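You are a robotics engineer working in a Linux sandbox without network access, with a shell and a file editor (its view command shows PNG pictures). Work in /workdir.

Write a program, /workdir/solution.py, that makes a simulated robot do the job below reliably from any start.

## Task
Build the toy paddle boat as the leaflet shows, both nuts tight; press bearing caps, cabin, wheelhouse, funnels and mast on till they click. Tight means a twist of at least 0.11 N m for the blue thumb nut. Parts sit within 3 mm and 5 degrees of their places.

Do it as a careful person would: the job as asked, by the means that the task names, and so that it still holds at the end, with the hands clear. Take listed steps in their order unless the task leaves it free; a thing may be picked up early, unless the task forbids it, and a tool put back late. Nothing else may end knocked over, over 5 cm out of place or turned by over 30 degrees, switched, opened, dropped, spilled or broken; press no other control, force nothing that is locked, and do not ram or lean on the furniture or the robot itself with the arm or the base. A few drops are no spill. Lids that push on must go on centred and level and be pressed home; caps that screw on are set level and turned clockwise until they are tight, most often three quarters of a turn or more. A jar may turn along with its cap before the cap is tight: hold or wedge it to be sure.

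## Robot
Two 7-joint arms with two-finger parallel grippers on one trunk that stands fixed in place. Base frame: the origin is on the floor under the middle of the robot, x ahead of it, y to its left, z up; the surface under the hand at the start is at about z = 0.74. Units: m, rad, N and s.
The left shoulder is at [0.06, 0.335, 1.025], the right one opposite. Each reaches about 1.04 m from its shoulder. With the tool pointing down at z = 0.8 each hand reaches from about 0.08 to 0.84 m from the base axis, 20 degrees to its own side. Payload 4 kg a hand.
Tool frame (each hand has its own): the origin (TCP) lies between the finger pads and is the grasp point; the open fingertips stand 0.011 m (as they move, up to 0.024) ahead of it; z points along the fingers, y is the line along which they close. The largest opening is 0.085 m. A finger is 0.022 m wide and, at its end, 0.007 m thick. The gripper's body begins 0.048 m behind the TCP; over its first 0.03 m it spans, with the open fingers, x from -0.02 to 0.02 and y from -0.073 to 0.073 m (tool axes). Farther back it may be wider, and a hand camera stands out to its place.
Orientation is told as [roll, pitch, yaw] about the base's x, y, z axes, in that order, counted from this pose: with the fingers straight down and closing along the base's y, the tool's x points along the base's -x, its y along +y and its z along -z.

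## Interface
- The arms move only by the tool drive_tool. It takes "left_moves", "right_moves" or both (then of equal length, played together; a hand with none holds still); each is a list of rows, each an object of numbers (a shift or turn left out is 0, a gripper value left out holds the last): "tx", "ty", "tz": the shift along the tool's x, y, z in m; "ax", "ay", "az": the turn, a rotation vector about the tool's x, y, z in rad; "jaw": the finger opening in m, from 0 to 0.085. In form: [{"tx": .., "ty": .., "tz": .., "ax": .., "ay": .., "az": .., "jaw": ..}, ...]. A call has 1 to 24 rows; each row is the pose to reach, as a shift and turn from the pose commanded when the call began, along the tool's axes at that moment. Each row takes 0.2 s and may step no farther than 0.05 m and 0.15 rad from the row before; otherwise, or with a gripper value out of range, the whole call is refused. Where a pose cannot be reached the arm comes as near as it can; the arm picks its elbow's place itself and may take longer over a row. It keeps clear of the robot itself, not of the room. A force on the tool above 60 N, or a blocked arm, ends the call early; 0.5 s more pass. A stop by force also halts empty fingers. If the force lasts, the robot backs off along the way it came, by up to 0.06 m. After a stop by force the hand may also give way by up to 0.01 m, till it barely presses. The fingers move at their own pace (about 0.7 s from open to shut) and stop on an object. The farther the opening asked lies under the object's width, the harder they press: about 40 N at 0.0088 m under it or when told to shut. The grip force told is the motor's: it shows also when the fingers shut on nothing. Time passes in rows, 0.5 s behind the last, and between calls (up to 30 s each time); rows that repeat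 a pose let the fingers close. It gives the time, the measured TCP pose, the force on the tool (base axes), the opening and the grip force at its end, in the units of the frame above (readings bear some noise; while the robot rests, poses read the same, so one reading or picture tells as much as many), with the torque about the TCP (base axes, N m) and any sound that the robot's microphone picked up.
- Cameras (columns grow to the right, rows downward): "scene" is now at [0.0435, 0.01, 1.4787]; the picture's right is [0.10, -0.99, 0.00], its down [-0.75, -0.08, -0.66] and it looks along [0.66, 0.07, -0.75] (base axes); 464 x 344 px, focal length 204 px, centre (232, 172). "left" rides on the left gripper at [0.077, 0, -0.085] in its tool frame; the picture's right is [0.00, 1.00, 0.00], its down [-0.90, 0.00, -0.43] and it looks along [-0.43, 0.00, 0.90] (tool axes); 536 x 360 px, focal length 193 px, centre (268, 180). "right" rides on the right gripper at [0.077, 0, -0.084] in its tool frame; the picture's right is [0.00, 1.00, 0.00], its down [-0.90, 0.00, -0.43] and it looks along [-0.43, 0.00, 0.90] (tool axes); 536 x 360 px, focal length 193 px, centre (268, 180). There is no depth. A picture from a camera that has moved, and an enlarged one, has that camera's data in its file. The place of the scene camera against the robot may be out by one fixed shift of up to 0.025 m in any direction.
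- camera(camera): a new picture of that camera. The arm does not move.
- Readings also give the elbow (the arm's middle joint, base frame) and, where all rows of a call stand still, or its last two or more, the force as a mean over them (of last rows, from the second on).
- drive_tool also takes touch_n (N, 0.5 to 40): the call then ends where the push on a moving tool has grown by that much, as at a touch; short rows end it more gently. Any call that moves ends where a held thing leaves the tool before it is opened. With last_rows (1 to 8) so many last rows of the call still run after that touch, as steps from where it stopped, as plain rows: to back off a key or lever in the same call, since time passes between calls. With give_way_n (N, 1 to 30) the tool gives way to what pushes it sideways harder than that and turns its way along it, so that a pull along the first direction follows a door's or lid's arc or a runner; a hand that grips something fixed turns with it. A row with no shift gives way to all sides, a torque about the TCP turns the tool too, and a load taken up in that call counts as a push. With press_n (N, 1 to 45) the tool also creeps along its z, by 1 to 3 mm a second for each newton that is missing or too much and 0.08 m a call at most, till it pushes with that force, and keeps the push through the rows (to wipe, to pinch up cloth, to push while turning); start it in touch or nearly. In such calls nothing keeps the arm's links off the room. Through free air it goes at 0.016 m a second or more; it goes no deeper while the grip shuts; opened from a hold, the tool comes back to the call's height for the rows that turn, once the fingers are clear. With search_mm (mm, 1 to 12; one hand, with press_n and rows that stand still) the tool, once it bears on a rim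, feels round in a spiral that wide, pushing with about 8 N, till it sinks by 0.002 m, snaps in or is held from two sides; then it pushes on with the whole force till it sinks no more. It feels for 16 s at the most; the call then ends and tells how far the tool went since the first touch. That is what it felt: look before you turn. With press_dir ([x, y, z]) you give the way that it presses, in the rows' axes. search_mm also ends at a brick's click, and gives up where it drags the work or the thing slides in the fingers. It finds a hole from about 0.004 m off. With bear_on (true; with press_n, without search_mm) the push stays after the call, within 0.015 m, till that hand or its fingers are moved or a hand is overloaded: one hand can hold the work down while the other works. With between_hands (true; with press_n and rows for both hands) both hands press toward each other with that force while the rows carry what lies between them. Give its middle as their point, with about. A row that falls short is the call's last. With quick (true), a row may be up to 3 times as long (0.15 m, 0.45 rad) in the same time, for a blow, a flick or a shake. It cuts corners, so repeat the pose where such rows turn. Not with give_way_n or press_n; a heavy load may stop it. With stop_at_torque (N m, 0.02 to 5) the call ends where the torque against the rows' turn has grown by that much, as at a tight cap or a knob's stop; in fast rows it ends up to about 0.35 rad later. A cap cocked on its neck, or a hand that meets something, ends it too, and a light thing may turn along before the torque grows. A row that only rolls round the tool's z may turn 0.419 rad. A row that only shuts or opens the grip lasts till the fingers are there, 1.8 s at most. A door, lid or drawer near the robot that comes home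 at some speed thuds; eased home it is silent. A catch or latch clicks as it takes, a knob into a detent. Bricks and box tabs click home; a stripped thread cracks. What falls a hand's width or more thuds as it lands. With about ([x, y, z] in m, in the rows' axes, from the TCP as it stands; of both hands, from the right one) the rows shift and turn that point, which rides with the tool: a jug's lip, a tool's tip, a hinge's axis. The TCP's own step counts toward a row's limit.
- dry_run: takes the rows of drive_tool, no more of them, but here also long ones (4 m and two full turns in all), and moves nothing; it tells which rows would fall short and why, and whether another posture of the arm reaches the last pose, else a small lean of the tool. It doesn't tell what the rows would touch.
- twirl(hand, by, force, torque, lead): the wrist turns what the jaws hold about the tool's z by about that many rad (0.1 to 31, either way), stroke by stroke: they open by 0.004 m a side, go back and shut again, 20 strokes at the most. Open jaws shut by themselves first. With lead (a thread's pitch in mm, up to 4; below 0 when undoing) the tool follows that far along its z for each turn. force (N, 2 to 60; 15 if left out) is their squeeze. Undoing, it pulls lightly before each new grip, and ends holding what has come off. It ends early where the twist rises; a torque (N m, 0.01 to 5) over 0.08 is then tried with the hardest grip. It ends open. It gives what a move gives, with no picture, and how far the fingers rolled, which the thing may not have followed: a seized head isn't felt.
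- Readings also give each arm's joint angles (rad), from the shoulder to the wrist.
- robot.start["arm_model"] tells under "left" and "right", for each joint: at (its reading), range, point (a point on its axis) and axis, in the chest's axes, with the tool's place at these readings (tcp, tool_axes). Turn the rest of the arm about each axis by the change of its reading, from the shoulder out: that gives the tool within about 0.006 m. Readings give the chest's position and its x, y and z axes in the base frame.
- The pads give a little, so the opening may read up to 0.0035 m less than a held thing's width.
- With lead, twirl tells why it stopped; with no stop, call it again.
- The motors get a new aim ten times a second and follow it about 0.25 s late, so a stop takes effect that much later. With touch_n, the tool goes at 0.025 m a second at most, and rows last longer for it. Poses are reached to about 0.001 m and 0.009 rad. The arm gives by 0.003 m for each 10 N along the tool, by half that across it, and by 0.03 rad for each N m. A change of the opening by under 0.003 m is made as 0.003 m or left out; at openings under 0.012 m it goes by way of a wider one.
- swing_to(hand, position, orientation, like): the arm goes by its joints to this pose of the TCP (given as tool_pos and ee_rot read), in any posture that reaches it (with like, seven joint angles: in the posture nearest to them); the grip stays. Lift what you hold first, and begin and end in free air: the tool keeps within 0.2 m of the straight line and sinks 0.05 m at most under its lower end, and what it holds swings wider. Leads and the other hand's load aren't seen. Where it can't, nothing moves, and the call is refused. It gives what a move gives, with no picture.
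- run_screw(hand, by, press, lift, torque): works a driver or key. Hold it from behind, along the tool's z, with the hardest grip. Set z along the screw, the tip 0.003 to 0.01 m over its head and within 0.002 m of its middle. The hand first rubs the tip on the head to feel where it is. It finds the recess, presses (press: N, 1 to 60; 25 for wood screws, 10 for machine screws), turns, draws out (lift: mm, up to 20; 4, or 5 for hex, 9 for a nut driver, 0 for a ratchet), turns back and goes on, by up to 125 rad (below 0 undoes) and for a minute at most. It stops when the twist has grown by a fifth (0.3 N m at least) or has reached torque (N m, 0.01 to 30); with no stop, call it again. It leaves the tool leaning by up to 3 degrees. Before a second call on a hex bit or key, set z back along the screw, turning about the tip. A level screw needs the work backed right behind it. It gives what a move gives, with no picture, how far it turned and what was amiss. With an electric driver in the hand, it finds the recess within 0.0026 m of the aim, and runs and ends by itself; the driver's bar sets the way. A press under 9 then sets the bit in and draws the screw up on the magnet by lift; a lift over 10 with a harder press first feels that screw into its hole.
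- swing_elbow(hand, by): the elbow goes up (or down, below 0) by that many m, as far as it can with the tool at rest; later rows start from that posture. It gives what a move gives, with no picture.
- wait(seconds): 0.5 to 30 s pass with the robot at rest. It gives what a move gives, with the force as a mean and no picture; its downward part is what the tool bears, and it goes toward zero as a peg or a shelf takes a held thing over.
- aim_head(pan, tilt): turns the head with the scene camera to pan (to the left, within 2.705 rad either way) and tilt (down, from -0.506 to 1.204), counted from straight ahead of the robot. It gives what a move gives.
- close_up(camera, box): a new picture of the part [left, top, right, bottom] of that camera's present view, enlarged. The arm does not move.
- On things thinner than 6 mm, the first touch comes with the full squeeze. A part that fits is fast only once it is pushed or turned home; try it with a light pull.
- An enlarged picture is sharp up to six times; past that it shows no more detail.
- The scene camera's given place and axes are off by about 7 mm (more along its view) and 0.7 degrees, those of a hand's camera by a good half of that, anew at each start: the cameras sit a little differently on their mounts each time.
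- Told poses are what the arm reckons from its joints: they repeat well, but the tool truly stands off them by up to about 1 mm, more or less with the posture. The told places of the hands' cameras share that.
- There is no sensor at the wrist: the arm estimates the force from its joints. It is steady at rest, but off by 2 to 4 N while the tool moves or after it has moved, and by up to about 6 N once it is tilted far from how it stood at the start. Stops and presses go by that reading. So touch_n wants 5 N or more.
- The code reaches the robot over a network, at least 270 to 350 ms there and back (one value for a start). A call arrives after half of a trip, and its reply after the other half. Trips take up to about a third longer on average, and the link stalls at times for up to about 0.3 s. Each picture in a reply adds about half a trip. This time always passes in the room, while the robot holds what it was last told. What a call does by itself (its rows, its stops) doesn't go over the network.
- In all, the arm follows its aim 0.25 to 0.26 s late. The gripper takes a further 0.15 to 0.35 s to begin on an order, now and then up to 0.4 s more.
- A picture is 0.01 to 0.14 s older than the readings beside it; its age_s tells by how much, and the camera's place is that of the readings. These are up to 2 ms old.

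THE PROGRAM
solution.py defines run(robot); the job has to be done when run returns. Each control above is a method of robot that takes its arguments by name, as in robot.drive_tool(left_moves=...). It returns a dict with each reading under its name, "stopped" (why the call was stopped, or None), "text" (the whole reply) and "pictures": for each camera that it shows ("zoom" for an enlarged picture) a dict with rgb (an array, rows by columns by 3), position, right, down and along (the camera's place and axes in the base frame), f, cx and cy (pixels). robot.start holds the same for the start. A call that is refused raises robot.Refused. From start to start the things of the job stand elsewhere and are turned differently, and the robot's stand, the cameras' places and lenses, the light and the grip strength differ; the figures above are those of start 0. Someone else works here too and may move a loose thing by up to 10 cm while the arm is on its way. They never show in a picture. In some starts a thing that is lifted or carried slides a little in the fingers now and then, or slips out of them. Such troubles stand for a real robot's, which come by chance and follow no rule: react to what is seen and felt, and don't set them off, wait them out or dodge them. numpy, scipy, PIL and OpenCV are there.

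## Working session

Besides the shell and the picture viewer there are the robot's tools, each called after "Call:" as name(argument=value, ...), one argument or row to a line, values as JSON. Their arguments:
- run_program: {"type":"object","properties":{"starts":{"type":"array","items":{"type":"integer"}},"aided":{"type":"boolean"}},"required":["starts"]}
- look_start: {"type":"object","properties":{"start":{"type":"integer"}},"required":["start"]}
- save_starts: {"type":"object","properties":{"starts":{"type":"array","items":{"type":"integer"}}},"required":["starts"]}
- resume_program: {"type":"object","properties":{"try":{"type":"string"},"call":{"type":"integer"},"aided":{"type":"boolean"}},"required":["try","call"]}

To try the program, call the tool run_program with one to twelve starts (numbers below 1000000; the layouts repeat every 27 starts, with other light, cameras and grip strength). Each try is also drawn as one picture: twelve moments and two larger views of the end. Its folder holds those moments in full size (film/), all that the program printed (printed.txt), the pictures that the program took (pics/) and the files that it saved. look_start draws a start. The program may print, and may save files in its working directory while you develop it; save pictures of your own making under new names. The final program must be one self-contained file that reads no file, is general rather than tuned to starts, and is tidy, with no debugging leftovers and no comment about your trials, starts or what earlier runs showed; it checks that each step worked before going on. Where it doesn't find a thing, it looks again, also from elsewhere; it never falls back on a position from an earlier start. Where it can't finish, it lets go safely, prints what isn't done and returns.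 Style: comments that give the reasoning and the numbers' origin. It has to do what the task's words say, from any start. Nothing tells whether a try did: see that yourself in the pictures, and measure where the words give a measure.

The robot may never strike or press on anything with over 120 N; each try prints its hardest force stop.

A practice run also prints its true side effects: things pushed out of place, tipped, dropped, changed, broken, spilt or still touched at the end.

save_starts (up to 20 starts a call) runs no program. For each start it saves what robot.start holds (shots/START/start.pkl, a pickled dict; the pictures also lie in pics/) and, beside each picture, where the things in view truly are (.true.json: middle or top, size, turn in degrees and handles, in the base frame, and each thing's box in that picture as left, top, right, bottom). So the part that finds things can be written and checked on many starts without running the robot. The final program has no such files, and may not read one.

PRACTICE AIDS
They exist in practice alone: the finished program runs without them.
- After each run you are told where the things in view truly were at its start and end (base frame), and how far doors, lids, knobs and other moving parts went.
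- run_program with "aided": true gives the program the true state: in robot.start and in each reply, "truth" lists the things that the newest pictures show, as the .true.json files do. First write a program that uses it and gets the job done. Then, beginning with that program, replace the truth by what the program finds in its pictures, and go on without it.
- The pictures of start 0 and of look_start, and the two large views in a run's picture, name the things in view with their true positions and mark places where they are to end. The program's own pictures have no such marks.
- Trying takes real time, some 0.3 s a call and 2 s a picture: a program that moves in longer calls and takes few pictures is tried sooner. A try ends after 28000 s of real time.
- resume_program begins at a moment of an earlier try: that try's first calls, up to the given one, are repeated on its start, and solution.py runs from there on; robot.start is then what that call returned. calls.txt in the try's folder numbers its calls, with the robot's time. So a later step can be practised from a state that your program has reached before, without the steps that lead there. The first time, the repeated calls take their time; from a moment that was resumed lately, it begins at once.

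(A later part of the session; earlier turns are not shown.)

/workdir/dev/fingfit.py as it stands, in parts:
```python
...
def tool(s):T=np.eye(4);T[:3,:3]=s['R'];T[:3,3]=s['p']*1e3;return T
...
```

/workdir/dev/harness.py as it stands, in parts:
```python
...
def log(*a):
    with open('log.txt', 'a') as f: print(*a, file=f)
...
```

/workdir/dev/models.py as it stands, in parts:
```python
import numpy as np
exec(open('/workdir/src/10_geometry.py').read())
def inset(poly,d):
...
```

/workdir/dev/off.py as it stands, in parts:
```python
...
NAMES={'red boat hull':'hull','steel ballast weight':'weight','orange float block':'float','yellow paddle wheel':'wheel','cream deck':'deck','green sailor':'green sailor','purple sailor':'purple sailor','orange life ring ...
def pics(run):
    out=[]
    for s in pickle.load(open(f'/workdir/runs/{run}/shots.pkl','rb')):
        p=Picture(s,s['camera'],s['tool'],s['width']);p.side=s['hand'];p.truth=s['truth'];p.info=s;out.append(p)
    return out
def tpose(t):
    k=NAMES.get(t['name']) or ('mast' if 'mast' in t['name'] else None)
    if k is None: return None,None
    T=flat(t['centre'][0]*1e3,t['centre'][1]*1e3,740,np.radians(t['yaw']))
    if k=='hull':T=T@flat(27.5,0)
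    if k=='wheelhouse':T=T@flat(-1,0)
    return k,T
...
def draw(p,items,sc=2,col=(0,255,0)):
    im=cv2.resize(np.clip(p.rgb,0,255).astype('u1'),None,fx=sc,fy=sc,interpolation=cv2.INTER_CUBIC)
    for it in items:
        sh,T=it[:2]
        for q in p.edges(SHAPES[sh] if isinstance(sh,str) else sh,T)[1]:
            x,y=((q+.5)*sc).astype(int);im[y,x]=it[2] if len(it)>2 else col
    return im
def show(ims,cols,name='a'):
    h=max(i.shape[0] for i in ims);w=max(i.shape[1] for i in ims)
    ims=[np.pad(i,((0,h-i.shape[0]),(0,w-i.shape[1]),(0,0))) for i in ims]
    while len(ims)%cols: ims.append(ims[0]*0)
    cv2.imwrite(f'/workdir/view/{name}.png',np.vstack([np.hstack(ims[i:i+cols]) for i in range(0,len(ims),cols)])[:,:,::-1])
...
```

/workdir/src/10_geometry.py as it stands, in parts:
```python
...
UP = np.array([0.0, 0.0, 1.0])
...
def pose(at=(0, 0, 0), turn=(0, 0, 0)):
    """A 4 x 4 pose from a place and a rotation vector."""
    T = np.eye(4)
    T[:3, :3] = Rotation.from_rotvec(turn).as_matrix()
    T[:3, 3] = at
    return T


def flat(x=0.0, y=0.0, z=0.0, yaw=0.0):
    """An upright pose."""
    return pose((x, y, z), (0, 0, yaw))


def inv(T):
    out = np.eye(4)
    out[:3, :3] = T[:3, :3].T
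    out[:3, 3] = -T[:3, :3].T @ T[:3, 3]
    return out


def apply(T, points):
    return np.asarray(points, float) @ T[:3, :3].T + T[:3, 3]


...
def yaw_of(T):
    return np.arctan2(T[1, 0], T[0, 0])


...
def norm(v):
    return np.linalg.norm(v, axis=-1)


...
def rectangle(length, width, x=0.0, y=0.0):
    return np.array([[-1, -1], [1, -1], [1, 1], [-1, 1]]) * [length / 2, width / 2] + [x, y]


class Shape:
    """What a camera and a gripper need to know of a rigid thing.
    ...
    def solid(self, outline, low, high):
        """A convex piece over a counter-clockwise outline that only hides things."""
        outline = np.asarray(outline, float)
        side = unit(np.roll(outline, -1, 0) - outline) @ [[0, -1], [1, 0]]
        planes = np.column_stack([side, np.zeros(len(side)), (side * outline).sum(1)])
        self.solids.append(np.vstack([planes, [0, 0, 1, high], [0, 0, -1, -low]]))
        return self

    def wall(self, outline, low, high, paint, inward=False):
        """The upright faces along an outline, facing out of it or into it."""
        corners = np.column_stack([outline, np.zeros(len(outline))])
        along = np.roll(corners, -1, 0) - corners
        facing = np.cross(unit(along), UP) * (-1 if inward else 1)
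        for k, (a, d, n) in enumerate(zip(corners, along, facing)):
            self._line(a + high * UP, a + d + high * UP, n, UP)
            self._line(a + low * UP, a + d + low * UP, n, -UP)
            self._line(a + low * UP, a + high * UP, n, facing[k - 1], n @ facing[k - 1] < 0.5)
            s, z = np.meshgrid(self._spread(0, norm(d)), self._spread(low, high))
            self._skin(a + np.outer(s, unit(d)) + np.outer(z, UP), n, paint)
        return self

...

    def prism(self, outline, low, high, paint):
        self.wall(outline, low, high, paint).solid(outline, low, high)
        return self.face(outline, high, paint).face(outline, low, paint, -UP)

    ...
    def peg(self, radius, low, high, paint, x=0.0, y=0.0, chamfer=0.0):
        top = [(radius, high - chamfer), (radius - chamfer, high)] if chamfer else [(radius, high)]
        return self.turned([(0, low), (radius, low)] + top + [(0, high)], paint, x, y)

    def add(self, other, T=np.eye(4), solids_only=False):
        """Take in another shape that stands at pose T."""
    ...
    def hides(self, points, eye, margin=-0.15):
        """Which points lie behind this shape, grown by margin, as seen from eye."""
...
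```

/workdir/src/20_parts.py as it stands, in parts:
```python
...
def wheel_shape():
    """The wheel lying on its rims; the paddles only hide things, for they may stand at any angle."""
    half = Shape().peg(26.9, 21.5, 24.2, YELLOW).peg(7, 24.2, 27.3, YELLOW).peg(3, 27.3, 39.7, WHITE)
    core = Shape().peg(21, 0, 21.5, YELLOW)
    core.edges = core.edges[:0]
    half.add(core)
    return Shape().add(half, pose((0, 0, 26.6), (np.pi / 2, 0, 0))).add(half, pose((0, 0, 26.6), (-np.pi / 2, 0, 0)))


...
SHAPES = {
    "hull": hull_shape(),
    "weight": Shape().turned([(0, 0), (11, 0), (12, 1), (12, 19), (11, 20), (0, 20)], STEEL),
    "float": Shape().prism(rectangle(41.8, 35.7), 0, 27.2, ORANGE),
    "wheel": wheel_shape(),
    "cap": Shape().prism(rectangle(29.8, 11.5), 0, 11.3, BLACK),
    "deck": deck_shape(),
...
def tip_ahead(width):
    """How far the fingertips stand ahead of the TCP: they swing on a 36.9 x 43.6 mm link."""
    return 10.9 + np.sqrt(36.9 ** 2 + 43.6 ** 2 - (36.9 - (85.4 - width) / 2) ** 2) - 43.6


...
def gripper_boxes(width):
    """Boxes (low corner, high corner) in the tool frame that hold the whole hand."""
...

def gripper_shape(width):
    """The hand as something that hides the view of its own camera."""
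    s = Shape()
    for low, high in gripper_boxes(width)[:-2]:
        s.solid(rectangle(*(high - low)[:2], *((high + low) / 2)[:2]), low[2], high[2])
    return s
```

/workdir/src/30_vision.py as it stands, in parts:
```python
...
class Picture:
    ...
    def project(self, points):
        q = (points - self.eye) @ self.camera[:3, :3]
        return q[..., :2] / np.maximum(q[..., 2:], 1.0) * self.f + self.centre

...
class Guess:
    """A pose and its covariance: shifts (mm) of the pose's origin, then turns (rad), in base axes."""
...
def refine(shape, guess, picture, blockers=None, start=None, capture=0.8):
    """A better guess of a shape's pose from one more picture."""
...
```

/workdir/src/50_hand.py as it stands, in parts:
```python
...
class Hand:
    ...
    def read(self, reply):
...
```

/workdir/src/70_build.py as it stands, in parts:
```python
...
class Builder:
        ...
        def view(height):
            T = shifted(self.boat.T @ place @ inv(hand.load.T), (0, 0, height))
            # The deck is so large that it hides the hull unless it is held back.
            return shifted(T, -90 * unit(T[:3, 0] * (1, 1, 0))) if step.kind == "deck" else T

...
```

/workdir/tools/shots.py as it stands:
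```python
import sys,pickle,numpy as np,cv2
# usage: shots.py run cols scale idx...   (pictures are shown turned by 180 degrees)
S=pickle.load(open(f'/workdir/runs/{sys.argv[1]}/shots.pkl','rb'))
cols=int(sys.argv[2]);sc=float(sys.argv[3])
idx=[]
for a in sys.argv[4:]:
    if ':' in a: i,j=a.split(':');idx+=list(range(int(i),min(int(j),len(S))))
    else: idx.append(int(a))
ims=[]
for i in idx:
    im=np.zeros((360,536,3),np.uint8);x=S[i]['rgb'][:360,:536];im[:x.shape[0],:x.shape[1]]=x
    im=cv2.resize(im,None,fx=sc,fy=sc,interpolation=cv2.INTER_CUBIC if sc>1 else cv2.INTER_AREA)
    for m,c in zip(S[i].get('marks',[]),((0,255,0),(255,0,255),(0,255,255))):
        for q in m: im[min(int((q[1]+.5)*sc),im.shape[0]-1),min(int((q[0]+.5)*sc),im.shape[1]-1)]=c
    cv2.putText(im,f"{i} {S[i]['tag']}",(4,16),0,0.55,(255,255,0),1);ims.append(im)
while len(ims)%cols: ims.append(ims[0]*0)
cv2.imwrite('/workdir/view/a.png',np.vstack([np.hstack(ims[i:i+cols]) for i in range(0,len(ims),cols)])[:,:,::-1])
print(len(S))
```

View /workdir/view/a.png

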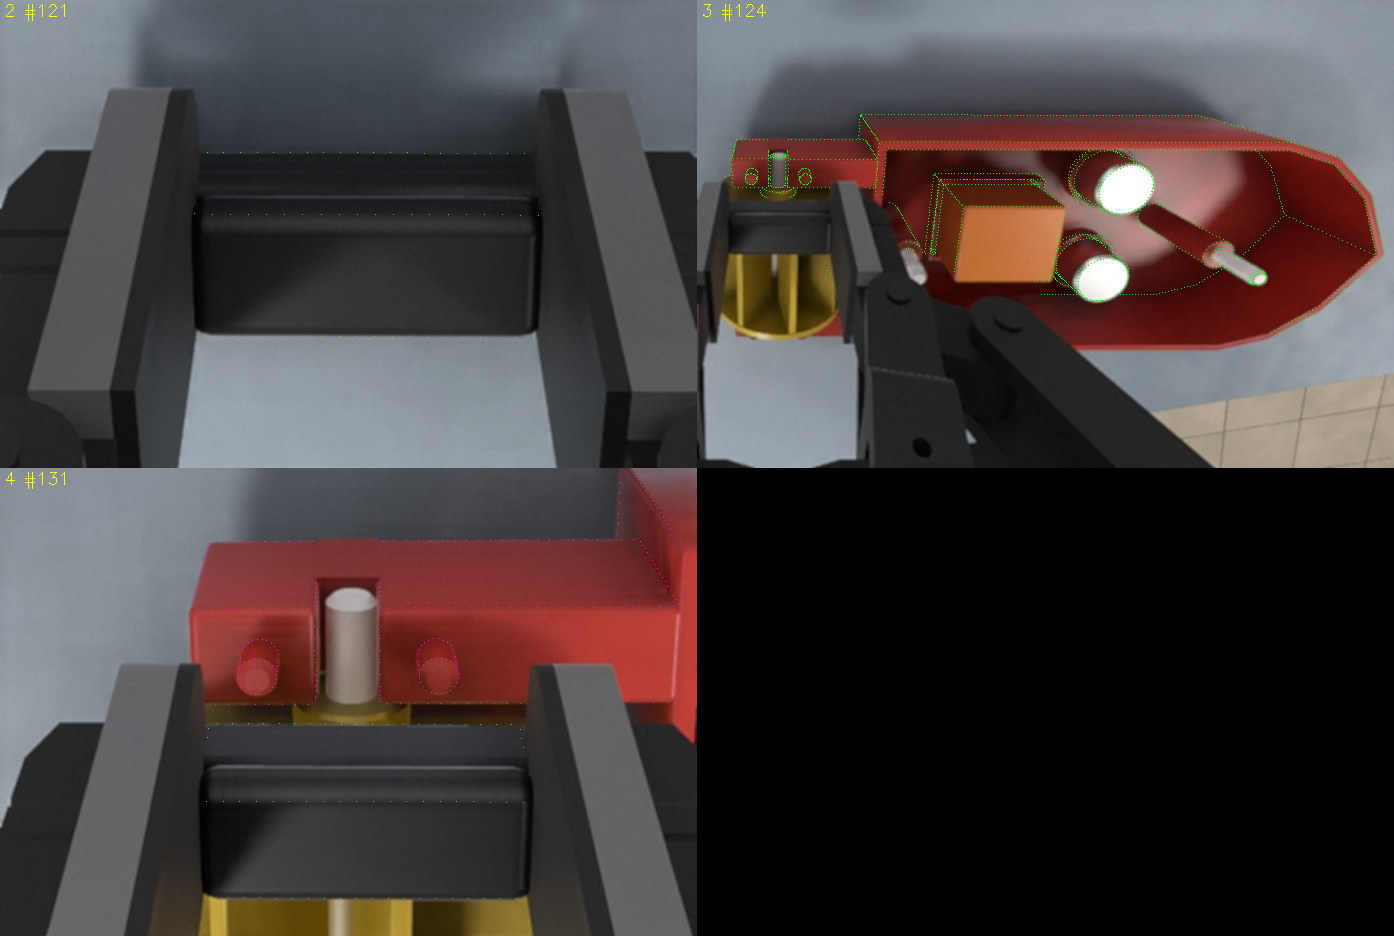

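```bash
cd /workdir && cat > tools/slides.py <<'E'
import pickle,sys,numpy as np
from scipy.spatial.transform import Rotation
np.set_printoptions(precision=1,suppress=True,linewidth=200)
for run in sys.argv[1:]:
    st={};ref={};out=[]
    for i,(n,kw,r) in enumerate(pickle.load(open(f'/workdir/runs/{run}/calls.pkl','rb'))):
        for s in ('left','right'):
            if s+'_tool_pos' in r and s+'_width' in r:
                st[s]=(np.array(r[s+'_tool_pos'])*1e3,Rotation.from_euler('xyz',r[s+'_ee_rot']),r[s+'_width']*1e3,r[s+'_grasp_force'])
                if st[s][3]<8: ref.pop(s,None)
        if r.get('stopped') and 'force on the tool changed' not in r['stopped'] and 'twist' not in r['stopped']: out.append(f'#{i+1} STOP '+r['stopped'][:150])
        if r.get('heard') and 'snap' not in r['heard']: out.append(f'#{i+1} HEARD '+r['heard'])
        if n in('close_up','camera') and kw['camera'] in st:
            s=kw['camera'];p,R,w,f=st[s]
            if f<8 or w<5: continue
            ts=[t for t in r.get('truth') or [] if 'centre' in t]
            if s in ref: ts=[t for t in ts if t['name']==ref[s][0]]
            else: ts=[t for t in ts if 'hull' not in t['name']]
            if not ts: continue
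            t=min(ts,key=lambda t:np.linalg.norm(np.array(t['centre'])*1e3-p))
            q=R.inv().apply(np.array(t['centre'])*1e3-p);y=t['yaw']-np.degrees(R.as_euler('xyz')[2])
            if s not in ref: ref[s]=(t['name'],q,y)
            elif np.linalg.norm(q-ref[s][1])>1.5: out.append(f"#{i+1} {t['name']} slid {q-ref[s][1]} yaw {(y-ref[s][2]+180)%360-180:.0f} w {w:.1f} { {k:v for k,v in t.items() if k not in ('name','centre','size','yaw','box')} }");ref[s]=(t['name'],q,y)
    print(run,*out,sep='\n   ')
E
python3 tools/slides.py 019_start{0,2,4,5,7,16}; python3 - <<'E'
import pickle
seen={}
for n,kw,r in pickle.load(open('/workdir/runs/019_start2/calls.pkl','rb')):
    for t in r.get('truth') or []: seen.setdefault(t['name'],t)
for t in seen.values(): print({k:v for k,v in t.items() if k not in('box','centre','yaw')})
E
cat runs/020_start2/printed.txt | head -5; grep -h "^\* load" runs/019_start*/log.txt | awk '{k=$3; n[k]++; if(n[k]%2){a[k]=a[k]" "$4} else a[k]=a[k]"/"$4} END{for(k in a) print k, a[k]}' | cut -c1-600
```

```text
019_start0
019_start2
019_start4
   #102 orange float block slid [0.  1.6 0.2] yaw 0 w 36.0 {'tilt': 1, 'foot_top_z': [0.81, 0.839]}
   #104 orange float block slid [-1.2 -1.4  0.1] yaw 0 w 36.0 {'tilt': 1, 'foot_top_z': [0.774, 0.803]}
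   #127 STOP stopped in row 6 (left hand): it sank and bears again, or is held from two sides; the commanded pose is now the measured one
   #130 yellow paddle wheel slid [-2.6  0.4  0.4] yaw -0 w 48.0 {'tilt': 12, 'foot_top_z': [0.769, 0.836]}
   #132 yellow paddle wheel slid [1.5 0.4 0.2] yaw 1 w 48.0 {'tilt': 11, 'foot_top_z': [0.772, 0.836]}
019_start5
   #63 steel ballast weight slid [ 0.3 -1.7 -0.2] yaw 0 w 24.0 {'tilt': 0, 'foot_top_z': [0.808, 0.828]}
   #65 steel ballast weight slid [-0.6  1.7  1.7] yaw -1 w 24.0 {'tilt': 0, 'foot_top_z': [0.772, 0.793]}
019_start7
   #125 orange float block slid [-0.  -1.3  1.6] yaw 0 w 36.1 {'tilt': 0, 'foot_top_z': [0.773, 0.802]}
019_start16
{'name': 'red boat hull', 'size': [0.264, 0.096, 0.054], 'tilt': 0, 'foot_top_z': [0.74, 0.794]}
{'name': 'steel ballast weight', 'size': [0.024, 0.024, 0.02], 'tilt': 0, 'foot_top_z': [0.74, 0.76]}
{'name': 'orange float block', 'size': [0.042, 0.036, 0.028], 'tilt': 0, 'foot_top_z': [0.74, 0.768]}
{'name': 'yellow paddle wheel', 'size': [0.054, 0.08, 0.054], 'tilt': 11, 'foot_top_z': [0.735, 0.798]}
{'name': 'cream deck', 'size': [0.209, 0.096, 0.015], 'tilt': 0, 'foot_top_z': [0.74, 0.755]}
{'name': 'green sailor', 'size': [0.018, 0.018, 0.036], 'tilt': 0, 'foot_top_z': [0.74, 0.776]}
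{'name': 'purple sailor', 'size': [0.018, 0.018, 0.036], 'tilt': 0, 'foot_top_z': [0.74, 0.776]}
{'name': 'orange life ring', 'size': [0.033, 0.033, 0.01], 'tilt': 0, 'foot_top_z': [0.74, 0.75]}
{'name': 'black bearing cap', 'size': [0.03, 0.012, 0.012], 'tilt': 0, 'foot_top_z': [0.74, 0.752]}
{'name': 'blue thumb nut', 'size': [0.021, 0.021, 0.018], 'tilt': 0, 'foot_top_z': [0.74, 0.758]}
{'name': 'white cabin', 'size': [0.068, 0.052, 0.043], 'tilt': 0, 'foot_top_z': [0.74, 0.783]}
{'name': 'blue wheelhouse', 'size': [0.032, 0.038, 0.035], 'tilt': 0, 'foot_top_z': [0.74, 0.775]}
{'name': 'red funnel', 'size': [0.02, 0.02, 0.038], 'tilt': 0, 'foot_top_z': [0.74, 0.778]}
Trying again: the cap did not click.
Trying again: the right hand finds no room to hold the boat.
Trying again: the right hand finds no room to hold the boat.
 1558, in go
    b.persist(b.fit,step)
cap  0.9/0.9 0.9/0.885 0.817/0.867 0.617/0.85 0.367/0.917 0.75/0.852 0.883/0.867 0.883/0.867 0.767/0.933 0.55/0.917 0.75/0.823 0.683/0.919 0.683/0.933 0.45/0.823 0.583/0.921 0.333/0.919 0.817/0.869 0.917/0.917 0.933/0.933 0.9/0.902 0.8/0.951 0.633/0.934 0.667/0.95
wheel  0.773/0.782 0.78/0.779 0.841/0.819 0.829/0.828 0.792/0.763 0.743/0.757 0.757/0.805 0.792/0.793 0.846/0.828 0.848/0.812 0.848/0.829 0.814/0.781 0.772/0.776
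weight  0.919/0.919 0.867/0.856 0.955/0.955 0.884/0.892 0.964/0.964 0.884/0.902 0.946/0.946 0.911/0.911 0.889/0.889 0.872/0.871 0.94/0.948 0.897/0.888 0.954/0.954 0.936/0.945 0.911/0.92 0.857/0.866 0.939/0.947 0.939/0.947 0.926/0.917 0.916/0.907 0.896/0.558 0.956/0.659 0.935/0.935 0.944/0.944
float  0.708/0.938 0.938/0.946 0.869/0.953 0.954/0.946 0.862/0.846 0.954/0.954 0.783/0.922 0.9/0.892 0.822/0.946 0.9/0.922 0.913/0.893 0.961/0.904
```

```bash
cd /workdir && cat > /tmp/t1.py <<'E'
exec(open('/workdir/dev/off.py').read())
import re
def inhand(run,kind):
    L=open(f'/workdir/runs/{run}/log.txt').read().split('\n');out=[]
    for i,l in enumerate(L):
        m=re.match(r'\s+#\d+ picture (\d+)',l)
        if m and L[i+1].startswith('* load '+kind): out.append(int(m.group(1)))
    return out
if __name__=='__main__':
  ims=[]
  for kind,sh,run in (('float',Shape().prism(rectangle(42,36),0,28,ORANGE),'019_start2'),('cap',Shape().prism(rectangle(30,12),0,12,BLACK),'019_start5')):
    P=pics(run);idx=inhand(run,kind);p=P[idx[0]]
    T=[tpose(t)[1] for t in p.truth if NAMES.get(t['name'])==kind];T=min(T,key=lambda T:norm(T[:3,3]-p.tool[:3,3]));T[2,3]=739.6
    g=refine(sh,Guess(T,(1,1,.05,.001,.001,.02)),p);print(g.at-T[:3,3],g.support)
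    if kind=='cap':p.rgb=(p.rgb/255)**.55*255
    ims.append(draw(p,[(sh,g.T)],1.5) if 0 else draw(p,[(sh,g.T)],2)[100:650,200:900])
  show(ims,2)
E
python3 /tmp/t1.py
```

```text
[-0.05  1.4  -0.02] 0.5190839694656488
[ 0.12 -0.   -0.  ] 0.3220338983050847
```

View /workdir/view/a.png

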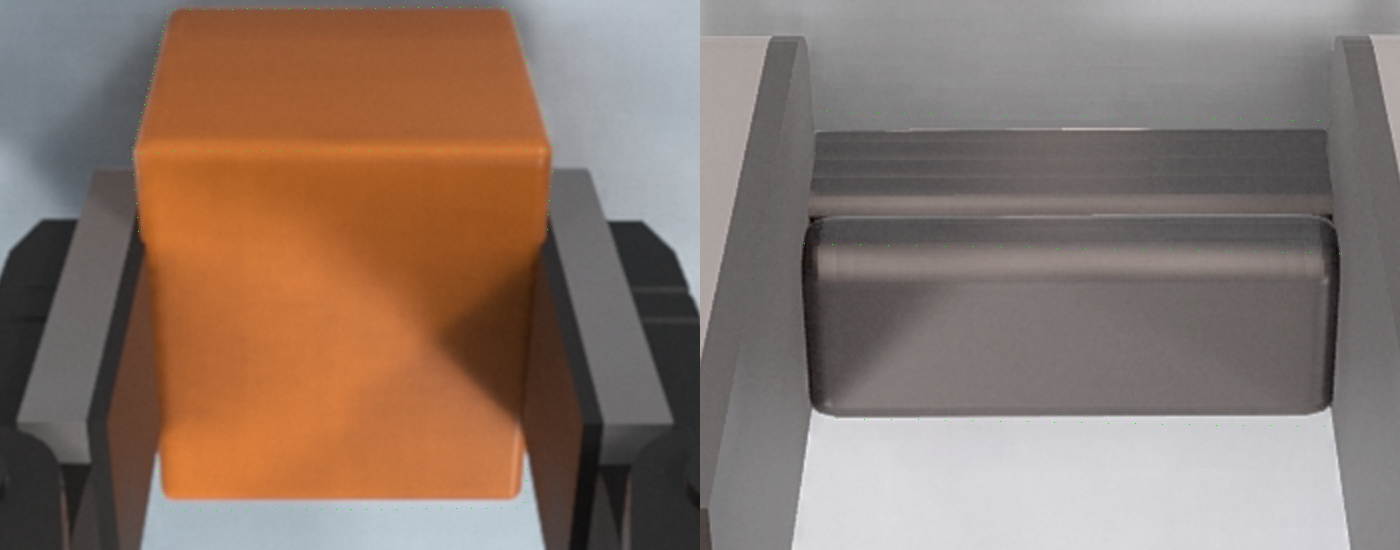

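```bash
cd /workdir && grep "^\*" runs/020_start2/log.txt | sed -n '19,60p' | cut -c1-330; grep -A32 "step 3 wheel" runs/019_start4/log.txt | tail -22| cut -c1-200
```

```text
* TROUBLE the cap did not click
* survey [] hull:0.42(665,37) hull:0.24(682,112) deck:0.59(799,-215) cap:0.60(714,356) cap:0.59(662,423) cabin:0.57(798,265) wheelh:0.51(838,415) ring:0.61(582,-150) funnel:0.58(737,-355) funnel:0.56(647,-277) nut:0.48(698,-180) nut:0.46(688,-138) mast:0.50(696,-237) purple:0.56(551,-275) green :0.56(567,-200)
* plan cap left 5.942 29.8 41.8 tilt 0.149 yaw 0.121 -0.2 relay False
* inspect cap [(0.792, array([-0.21, -0.15, -0.29]), 1.7)]
* load cap 0.639 [-1.22 -0.06 -0.05] [0.27 0.78 7.29] [0.17 0.35 0.15]
* load cap 0.841 [-2.8   0.03 -3.06] [  0.07 -32.67   2.31] [0.33 0.27 0.56]
* boat 0.795 [662.87  38.08 739.8 ] -1.777 [-2.35  0.7   0.27] [ 1.05 -2.47]
* hold right inf [68.    0.   31.12] yaw -1.777 tilt 0.0
* TROUBLE the right hand finds no room to hold the boat
* survey [] hull:0.40(665,36) hull:0.23(681,111) deck:0.58(799,-215) cap:0.60(714,355) cap:0.58(664,422) cabin:0.56(797,265) wheelh:0.52(837,415) ring:0.62(582,-149) funnel:0.58(737,-354) funnel:0.56(647,-276) nut:0.46(697,-179) nut:0.46(688,-138) mast:0.53(696,-236) purple:0.57(550,-274) green :0.57(567,-200)
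* plan cap left 5.942 29.8 41.8 tilt 0.149 yaw 0.126 -0.202 relay False
* inspect cap [(0.798, array([-0.57,  1.16, -0.28]), 1.7)]
* load cap 0.639 [-0.73 -0.04 -0.06] [0.22 0.7  5.89] [0.17 0.35 0.15]
* load cap 0.873 [-2.12  0.   -2.71] [  0.01 -20.27   0.89] [0.33 0.26 0.58]
* boat 0.793 [662.86  37.89 739.46] -1.778 [-2.21  1.22 -0.14] [ 2.02 -1.76]
* hold right inf [68.   -0.   31.12] yaw -1.778 tilt 0.0
* TROUBLE the right hand finds no room to hold the boat
* survey [] hull:0.52(664,40) deck:0.59(799,-215) cap:0.59(714,356) cap:0.53(667,423) cabin:0.50(797,266) wheelh:0.51(837,415) funnel:0.58(737,-354) funnel:0.54(647,-276) nut:0.51(698,-179) nut:0.42(688,-138) mast:0.49(696,-237) purple:0.54(551,-274) green :0.53(567,-200) ring:0.60(583,-149) cap:0.25(723,45) cap:0.24(716,13)
* plan cap left 5.942 29.8 41.8 tilt 0.149 yaw 0.127 -0.208 relay False
* inspect cap [(0.763, array([-0.08, -0.1 , -0.26]), 1.7)]
* load cap 0.639 [-0.46  0.   -0.07] [0.03 0.72 0.76] [0.17 0.33 0.15]
* load cap 0.859 [-1.86 -0.   -3.  ] [ -0.01 -41.97   0.05] [0.32 0.26 0.56]
* boat 0.792 [662.76  37.99 739.45] -1.778 [-1.43 -2.16  0.79] [ 1.9  -2.99]
* hold right 6.382 [68.    0.   31.12] yaw -1.255 tilt 0.0
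* load cap 0.906 [-0.03  0.01 -0.07] [-0.1  -0.17 -0.23] [0.2  0.14 0.32]
* load cap 0.897 [-1.04  0.04 -2.78] [   0.02 -139.43   -0.37] [0.35 0.2  0.55]
* fitted hull 0.714 [1.16 0.59 0.02] [ 0.24 -0.24  4.31]
* off [-0.43 -0.03  8.4 ] [ 3.31 -1.66 -1.6 ]
* depth cap True [-0.63  0.27  2.7 ]
* press cap 10 [ 0.17 -0.13  2.5 ]
* press cap 16 [ 0.67 -0.13  2.5 ]
* press cap 23 [ 1.27 -0.03  2.7 ]
* press cap 30 [ 2.07 -0.53  2.2 ]
* press cap 38 [ 4.67 -1.13 -1.6 ]
* press cap 45 [ 6.97 -1.03 -5.3 ]
* TROUBLE the cap did not click
  #118 picture 48 zoom 3.6
* load wheel 0.757 [-0.03  0.15  0.07] [ 1.13  0.02 -1.96] [0.16 0.18 0.12]
* load wheel 0.805 [4.17 0.14 0.66] [   1.82 -154.69   -2.41] [0.59 0.88 0.27]
  #119 l drive n=3 d=[-0.0, 0.1, -69.4, 0.2] -> [659.8 290.  870.9] F [-0.5, 1.4, 0.0] Tz -0.07 w 48.0 39.6  
  #120 l drive n=16 d=[114.6, 19.8, -0.0, -2027.3] -> [706.8 183.7 870.5] F [1.8, 1.5, -1.2] Tz 0.04 w 48.0 39.4  
  #121 picture 49 zoom 2.0
* boat 0.51 [626.43  46.77 739.47] -2.102 [ -7.7  -14.82  -0.53] [-0.81 -0.6 ]
  #122 l drive n=2 d=[-16.7, 0.3, 31.7, -4.5] -> [698.5 170.  839.2] F [-0.3, 2.5, -1.3] Tz -0.04 w 48.0 40.0  
  #123 picture 50 zoom 3.6
* load wheel 0.792 [ 0.23 -0.04  0.38] [0.04 1.06 1.49] [0.13 0.15 0.19]
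* load wheel 0.793 [ 4.46 -0.06  0.84] [  -0.23 -154.2     2.09] [0.55 0.92 0.26]
* fitted hull 0.39 [-1.23 -2.06 -0.  ] [ 0.11 -0.05  0.03]
  #124 l drive n=2 d=[-3.0, 0.1, 8.5, 2.5] -> [697.6 167.3 831.5] F [-0.3, 3.2, -1.3] Tz 0.14 w 48.0 39.8  
  #125 l drive n=2 d=[-0.3, -0.1, 11.4, 0.8] -> [696.4 165.9 821.4] F [0.8, 2.3, 1.8] Tz 0.18 w 48.0 39.4  
* off [-0.63 -0.94 14.88] [-0.45  1.59  4.08]
  #126 l drive touch_n=5 n=14 d=[1.1, 0.1, 18.9, 4.1] -> [696.2 166.  821.5] F [0.8, 3.0, -0.8] Tz 0.13 w 48.0 39.7 stopped in row 4 (left hand): the force on the tool changed  
* depth wheel True [-0.83 -0.84 14.98]
  #127 l drive press_n=9 search_mm=3 n=6 d=[0.0, 0.0, 0.0, 0.0] -> [691.  172.3 814.4] F [0.5, 3.2, -0.8] Tz -0.02 w 48.0 39.5 stopped in row 6 (left hand): it sank and bears again, or is ['the left t
  #128 l drive press_n=2 n=6 d=[0.0, 0.0, 0.0, 0.0] -> [691.5 172.3 814.3] F [-0.4, 3.5, 1.6] Tz -0.04 w 48.0 39.3  
* search wheel [-5.53  5.46  7.78]
  #129 l drive n=2 d=[-0.3, 0.9, -25.0, 0.0] -> [691.2 171.6 837.2] F [-0.5, 2.4, -3.0] Tz -0.06 w 48.0 39.8  
  #130 picture 51 zoom 1.9
```

```bash
cd /workdir && grep -A42 "step 2 float" runs/019_start4/log.txt | grep -v "^\* load\|survey" | cut -c1-190 | tail -26; python3 - <<'E'
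import pickle
last=None
for i,(n,kw,r) in enumerate(pickle.load(open('/workdir/runs/019_start4/calls.pkl','rb'))):
    for t in r.get('truth') or []:
        if 'hull' in t['name'] and (t['centre'],t['yaw'])!=last: last=(t['centre'],t['yaw']);print(i+1,n,last,end='; ')
E
grep -h "^\* boat" runs/019_start*/log.txt | awk '{print $3}' | sort -n | tr '\n' ' '; echo;  grep -h "^\* fitted" runs/019_start*/log.txt | awk '{a[$3]=a[$3]" "$4} END{for(k in a) print k, a[k]}'
```

```text
  #100 l drive n=3 d=[0.4, -0.6, -69.5, 0.2] -> [699.3 463.7 843.4] F [1.4, 3.1, -1.1] Tz -0.01 w 36.0 43.9  
  #101 l drive n=18 d=[332.3, 154.1, -0.2, -2283.6] -> [657.4 100.6 844.2] F [-0.2, 3.6, -2.5] Tz -0.08 w 36.0 43.8  
  #102 picture 43 zoom 1.3
* boat 0.904 [634.13  61.59 738.93] -2.106 [-0.66  0.08 -1.07] [-1.06  0.4 ]
  #103 l drive n=2 d=[-0.8, -0.4, 35.4, -1.8] -> [657.   99.9 808.1] F [-0.2, 1.1, -1.2] Tz 0.04 w 36.0 44.4  
  #104 picture 44 zoom 3.6
* fitted hull 0.945 [ 0.75  0.06 -0.37] [-0.5   0.52  0.45]
  #105 l drive n=2 d=[0.3, 0.5, 8.5, -2.7] -> [658.3 100.6 800.1] F [0.5, 2.7, -1.4] Tz 0.08 w 36.0 43.7  
  #106 l drive n=2 d=[-0.4, -0.1, 11.1, 1.7] -> [657.7 100.1 789.5] F [-0.4, 0.9, -2.0] Tz -0.17 w 36.0 43.9  
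* off [-0.15 -0.24 10.57] [4.59 0.02 2.31]
  #107 l drive touch_n=5 n=11 d=[-0.2, 0.0, 14.2, 0.9] -> [658.3 100.8 778.7] F [-0.9, 1.8, 0.1] Tz 0.05 w 36.0 43.4 stopped in row 11 (left hand): the force on the tool changed 
* depth float True [ 0.45  0.46 -0.23]
  #108 l drive n=3 d=[0.0, 0.0, 0.0, 0.0] jaw=0.041 -> [658.3 100.8 778.8] F [-0.5, 1.8, -0.7] Tz 0.06 w 40.7 0.0  
  #109 l drive n=3 d=[0.7, 0.0, -45.1, 1.0] -> [658.2 100.7 823.4] F [-1.2, 2.2, -2.0] Tz -0.03 w 40.7 0.0  
  #110 picture 45 zoom 4.3
* fitted float 0.829 [1.14 1.24 0.38] [1.4  9.46 1.03]
== checkpoint step 2 call 110
* === step 3 wheel
* plan wheel left 4.225 48.4 60.4 tilt 0.0 yaw -0.988 1.036 relay False
  #111 l drive n=2 d=[0.1, -0.0, -11.3, -0.6] -> [658.9 100.8 835.1] F [0.2, 2.1, -1.1] Tz 0.02 w 40.7 0.0  
  #112 l drive n=16 d=[165.3, -94.0, -34.0, 2027.8] jaw=0.060399999999999995 -> [661.  290.2 870.7] F [-0.6, 1.6, -2.0] Tz 0.05 w 60.8 0.1  
  #113 picture 46 zoom 1.4
  #114 picture 47 zoom 6.0
* inspect wheel [(0.82, array([-0.39,  0.27, -0.04]), 2.15)]
  #115 l drive n=3 d=[-0.5, 0.1, 52.2, -0.3] jaw=0.060399999999999995 -> [661.  290.8 819.1] F [-0.6, 3.1, -2.0] Tz -0.06 w 60.8 0.0  
  #116 l drive touch_n=7 n=6 d=[-0.1, 0.2, 17.6, -0.1] -> [660.3 290.6 801.2] F [0.5, 3.8, -0.7] Tz 0.02 w 60.8 0.1  
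1 drive_tool ([0.746, 0.077, 0.767], -112.0); 48 drive_tool ([0.745, 0.077, 0.767], -112.0); 49 drive_tool ([0.649, 0.085, 0.767], -121.0); 107 drive_tool ([0.65, 0.087, 0.767], -120.0); 124 drive_tool ([0.65, 0.086, 0.767], -120.0); 125 drive_tool ([0.646, 0.079, 0.767], -120.0); 127 drive_tool ([0.638, 0.074, 0.767], -119.0); 128 drive_tool ([0.638, 0.074, 0.767], -120.0); 129 drive_tool ([0.637, 0.075, 0.767], -119.0); 0.51 0.763 0.774 0.776 0.786 0.787 0.79 0.792 0.797 0.798 0.798 0.807 0.817 0.821 0.823 0.823 0.823 0.829 0.829 0.832 0.833 0.837 0.838 0.838 0.842 0.844 0.85 0.851 0.864 0.864 0.868 0.869 0.874 0.875 0.877 0.878 0.88 0.88 0.881 0.882 0.885 0.885 0.889 0.893 0.893 0.895 0.897 0.901 0.904 0.905 0.913 0.919 0.924 0.935 0.939 0.939 0.94 0.944 
wheel  0.847 0.857 0.813 0.868 0.817 0.836
weight  0.874 0.837 0.898 0.838 0.883 0.831 0.859 0.803 0.865 0.852 0.906 0.894
hull  0.721 0.827 0.919 0.869 0.867 0.822 0.85 0.924 0.799 0.764 0.807 0.901 0.751 0.794 0.945 0.39 0.728 0.644 0.817 0.894 0.949 0.865 0.719 0.849 0.96
float  0.854 0.872 0.82 0.829 0.841 0.792
```

```bash
cd /workdir && python3 tools/shots.py 019_start4 2 1.2 49 50
```

```text
118
```

View /workdir/view/a.png

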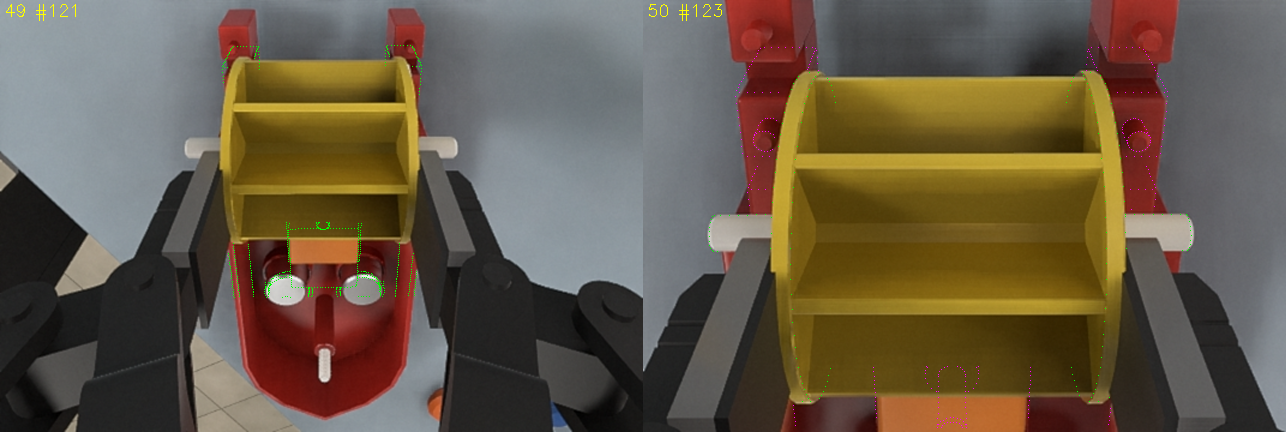

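```bash
cd /workdir && python3 - <<'E'
def sub(f,a,b,n=1):
    s=open(f).read(); assert s.count(a)>=1,(f,a); open(f,'w').write(s.replace(a,b))
f='/workdir/src/20_parts.py'
s=open(f).read();i=s.index('def gripper_shape')
open(f,'w').write(s[:i]+'''def gripper_shape(width):
    """The hand as its own camera sees it, as something that hides the view."""
    s, y, z = Shape(), width / 2, tip_ahead(width)
    for low, high in gripper_boxes(width)[:4]:
        s.solid(rectangle(*(high - low)[:2], *((high + low) / 2)[:2]), low[2], high[2])
    links = [(-62, 4), (z - 46, y + 1), (z - 47, y + 31), (z - 58, y + 33), (-80, 48), (-100, 30), (-100, 4)]
    s.add(Shape().solid(cv2.convexHull(np.float32(links))[:, 0], -19, 19), pose(turn=(0, -np.pi / 2, 0)))
    return Shape().add(s).add(s, flat(yaw=np.pi)).solid(rectangle(40, 60), -100, -62)
''')
E
cat > /tmp/t2.py <<'E'
exec(open('/workdir/dev/off.py').read())
P=pics('019_start4');ims=[]
sel=[min((p for p in P if p.f<330 and abs(p.width-w)<4),key=lambda p:p.f) for w in (85,60,36,24)]
for p in sel:
    u,v=np.meshgrid(np.arange(536),np.arange(360));q=(np.dstack([u,v])-p.centre)/p.f
    pts=p.eye+300*np.dstack([q,np.ones_like(u)])@p.camera[:3,:3].T
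    m=p.hand.hides(pts.reshape(-1,3),p.eye).reshape(360,536).astype('u1')
    im=((p.rgb/255)**.6*255).astype('u1');im[(m!=cv2.erode(m,np.ones((3,3),'u1')))]=(0,255,0);ims.append(im);print(p.f,p.width)
show(ims,2)
E
python3 /tmp/t2.py
```

```text
193.4 85.3
246.0 60.3
247.4 36.0
304.9 23.900000000000002
```

View /workdir/view/a.png

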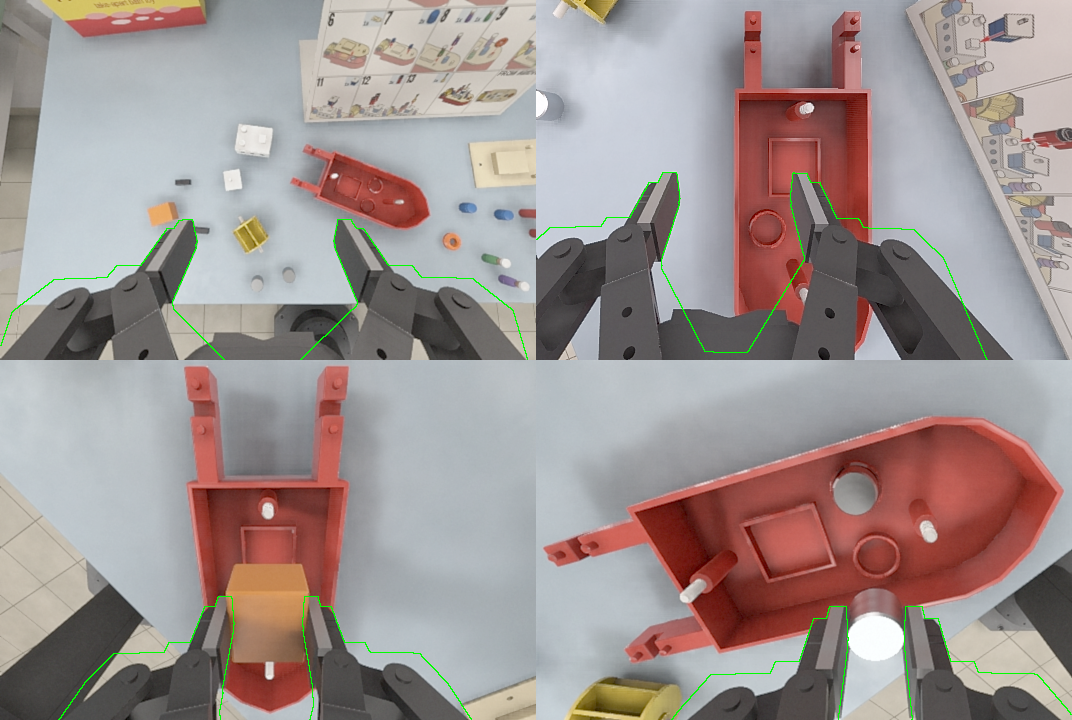

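```bash
cd /workdir && cat > tools/ed.py <<'E'
def sub(f,a,b):
    f='/workdir/'+f;s=open(f).read(); assert s.count(a)==1,(f,a,s.count(a)); open(f,'w').write(s.replace(a,b))
def between(f,a,b,new):
    "replace from the start of a up to the start of b"
    f='/workdir/'+f;s=open(f).read();assert s.count(a)==1,(a,s.count(a));i=s.index(a);j=s.index(b,i+1) if b else len(s);open(f,'w').write(s[:i]+new+s[j:])
G,P,V,F,H,L,B=['src/'+n for n in ('10_geometry.py','20_parts.py','30_vision.py','40_find.py','50_hand.py','60_plan.py','70_build.py')]
E
python3 - <<'E'
exec(open('/workdir/tools/ed.py').read())
sub(P,'(-80, 48), (-100, 30), (-100, 4)]','(-75, 60), (-100, 60), (-100, 4)]')
sub(P,'links = [(-62, 4),','links = [(-58, 4),')
sub(P,'rectangle(40, 60), -100, -62)','rectangle(40, 60), -100, -53)')
sub(P,'core = Shape().peg(21, 0, 21.5, YELLOW)','core = Shape().peg(21, 0, 21.5, YELLOW)\n    core.solids = Shape().peg(26, 0, 21.5, YELLOW).solids')
sub(P,'Shape().prism(rectangle(41.8, 35.7), 0, 27.2, ORANGE)','Shape().prism(rectangle(41.4, 35.5), 0.3, 27.6, ORANGE, rounded=True)')
sub(P,'"cap": Shape().prism(rectangle(29.8, 11.5), 0, 11.3, BLACK)','"cap": Shape().prism(rectangle(29.8, 11.9), 0, 9, BLACK).prism(rectangle(29.4, 11.3), 9.1, 11.65, BLACK, rounded=True)')
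sub(G,'''    def wall(self, outline, low, high, paint, inward=False):
        """The upright faces along an outline, facing out of it or into it."""''','''    def wall(self, outline, low, high, paint, inward=False, rounded=False):
        """The upright faces along an outline, facing out of it or into it; a rounded top has no crease."""''')
sub(G,'a + d + high * UP, n, UP)','a + d + high * UP, n, UP, not rounded)')
sub(G,'''    def prism(self, outline, low, high, paint):
        self.wall(outline, low, high, paint).solid''','''    def prism(self, outline, low, high, paint, rounded=False):
        self.wall(outline, low, high, paint, rounded=rounded).solid''')
E
cat > /tmp/t3.py <<'E'
exec(open('/tmp/t1.py').read().split("if __name__")[0])
for kind in ('float','cap'):
  for run in ['019_start%d'%i for i in (0,2,4,5,7,16)]+['020_start2']:
    P=pics(run);idx=inhand(run,kind);out=[];held=None
    for i in idx[:4]:
        p=P[i];axes=flat(yaw=yaw_of(p.tool))[:3,:3]
        if p.tool[2,3]<785:
            T=[tpose(t)[1] for t in p.truth if NAMES.get(t['name'])==kind];T=min(T,key=lambda T:norm(T[:3,3]-p.tool[:3,3]));T[2,3]=739.6
            q=inv(p.tool)@T;q[1,3]=0;T=p.tool@q
            g=refine(SHAPES[kind],Guess(T,(1,.3,.15,.004,.004,.02),axes),p)
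        else:
            T=p.tool@held;g=refine(SHAPES[kind],Guess(T,(.2,.15,.7,.004,.004,.004),axes),p)
        held=inv(p.tool)@g.T;out.append('%.2f %s'%(g.support,(g.at-T[:3,3])@axes))
    print(kind,run,*out)
E
python3 /tmp/t3.py
```

```text
float 019_start0 0.91 [-0.6   0.09  0.05] 0.95 [ 0.28 -0.05  0.59]
float 019_start2 0.92 [-0.95  0.1  -0.06] 0.99 [ 0.21 -0.04  0.44]
float 019_start4 0.96 [-0.37  0.08 -0.08] 0.98 [ 0.13 -0.03  0.05]
float 019_start5 0.93 [-0.28 -0.03 -0.04] 0.97 [0.17 0.06 0.22]
float 019_start7 0.92 [-0.4   0.03 -0.01] 0.97 [0.03 0.01 0.16]
float 019_start16 0.92 [-0.02  0.02  0.03] 0.97 [ 0.18 -0.05  0.35]
float 020_start2
cap 019_start0 0.76 [0.65 0.   0.04] 0.50 [-0.   -0.   -0.01] 0.55 [-0.37 -0.    0.01] 0.71 [0.13 0.   0.05]
cap 019_start2 0.74 [0.17 0.   0.04] 0.70 [-0.22  0.    0.03] 0.68 [ 0.03 -0.    0.04] 0.49 [ 0.22 -0.    0.  ]
cap 019_start4 0.76 [ 0.01 -0.    0.04] 0.86 [ 0.38 -0.    0.03] 0.72 [ 0.44 -0.    0.04] 0.76 [0.1  0.   0.04]
cap 019_start5 0.57 [-0.12 -0.   -0.01] 0.51 [-0.22  0.   -0.01] 0.71 [ 0.65 -0.    0.04]
cap 019_start7 0.59 [-0.55  0.    0.04] 0.49 [-0.09 -0.   -0.01] 0.74 [-0.09 -0.    0.05] 0.66 [-0.14  0.    0.05]
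cap 019_start16 0.74 [-0.33 -0.    0.06] 0.72 [-0.19 -0.    0.06] 0.70 [-0.03 -0.    0.05] 0.65 [-0.11 -0.    0.05]
cap 020_start2 0.69 [ 0.23 -0.    0.03] 0.74 [ 0.   -0.    0.02] 0.54 [-0.37 -0.   -0.04] 0.69 [ 0.7  -0.    0.02]
```

```bash
cd /workdir && cat > /tmp/t4.py <<'E'
exec(open('/tmp/t1.py').read().split("if __name__")[0])
sil=Shape().prism(rectangle(29.8,11.9),0,11.3,BLACK,rounded=True)
for run in ['019_start%d'%i for i in (0,2,4,5,7,16)]:
    P=pics(run);idx=inhand(run,'cap')
    for i in idx[:1]:
        p=P[i];axes=flat(yaw=yaw_of(p.tool))[:3,:3]
        T=[tpose(t)[1] for t in p.truth if NAMES.get(t['name'])=='cap'];T=min(T,key=lambda T:norm(T[:3,3]-p.tool[:3,3]));T[2,3]=739.6
        q=inv(p.tool)@T;q[1,3]=0;T=p.tool@q
        g=refine(sil,Guess(T,(1,.3,.01,.001,.001,.02),axes),p);T=g.T
        s=np.sign(apply(inv(T),p.eye)[1]);zs=np.arange(-3,32,.05)
        prof=0
        for x in np.linspace(-10,10,21):
            px=p.project(apply(T,np.column_stack([zs*0+x,zs*0+6*s,zs])))
            prof=prof+cv2.remap(p.rgb,px[None].astype('f4'),None,cv2.INTER_LINEAR)[0]/21
        d=gaussian_filter1d(prof.mean(1),2,order=1)*20
        pk=[(round(zs[k],2),round(d[k])) for k in range(1,len(zs)-1) if abs(d[k])>max(abs(d[k-1]),abs(d[k+1]),12)]
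        e=apply(inv(T),p.eye);print(run,round(g.support,2),'eye',e,' '.join('%s:%s'%a for a in pk))
E
python3 /tmp/t4.py
```

```text
019_start0 0.52 eye [  3.8   85.6  115.46] 1.1:-52 7.1:13 8.15:-17 8.75:82 9.3:-65 12.2:22 13.65:-17 14.65:20 24.3:-34 24.9:329
019_start2 0.51 eye [ -0.91  66.2  121.76] 1.4:-44 7.6:13 9.05:134 9.65:-126 12.95:14 15.35:-21 28.6:-15 29.6:223
019_start4 0.59 eye [  1.44  67.23 120.48] 1.45:-82 9.15:202 9.6:-168 10.9:-12 13.15:18 15.3:-30 28.2:-25 29.15:246
019_start5 0.35 eye [ -0.52  85.46 111.45] 0.3:21 0.6:-98 6.65:30 6.95:35 7.85:-24 8.25:15 8.85:-45 11.4:31 13.3:-32 23.55:-21 24.05:254
019_start7 0.62 eye [ -3.86  84.15 115.81] 1.2:-93 7.15:18 8.15:-16 8.9:71 9.2:-74 12.3:38 13.85:-31 14.4:-45 24.5:-19 25.2:331
019_start16 0.52 eye [ -1.59  84.15 110.36] 1.15:-47 7.1:22 8.05:-17 8.8:65 9.15:-49 11.25:17 14.55:37 23.85:-38 24.45:334
```

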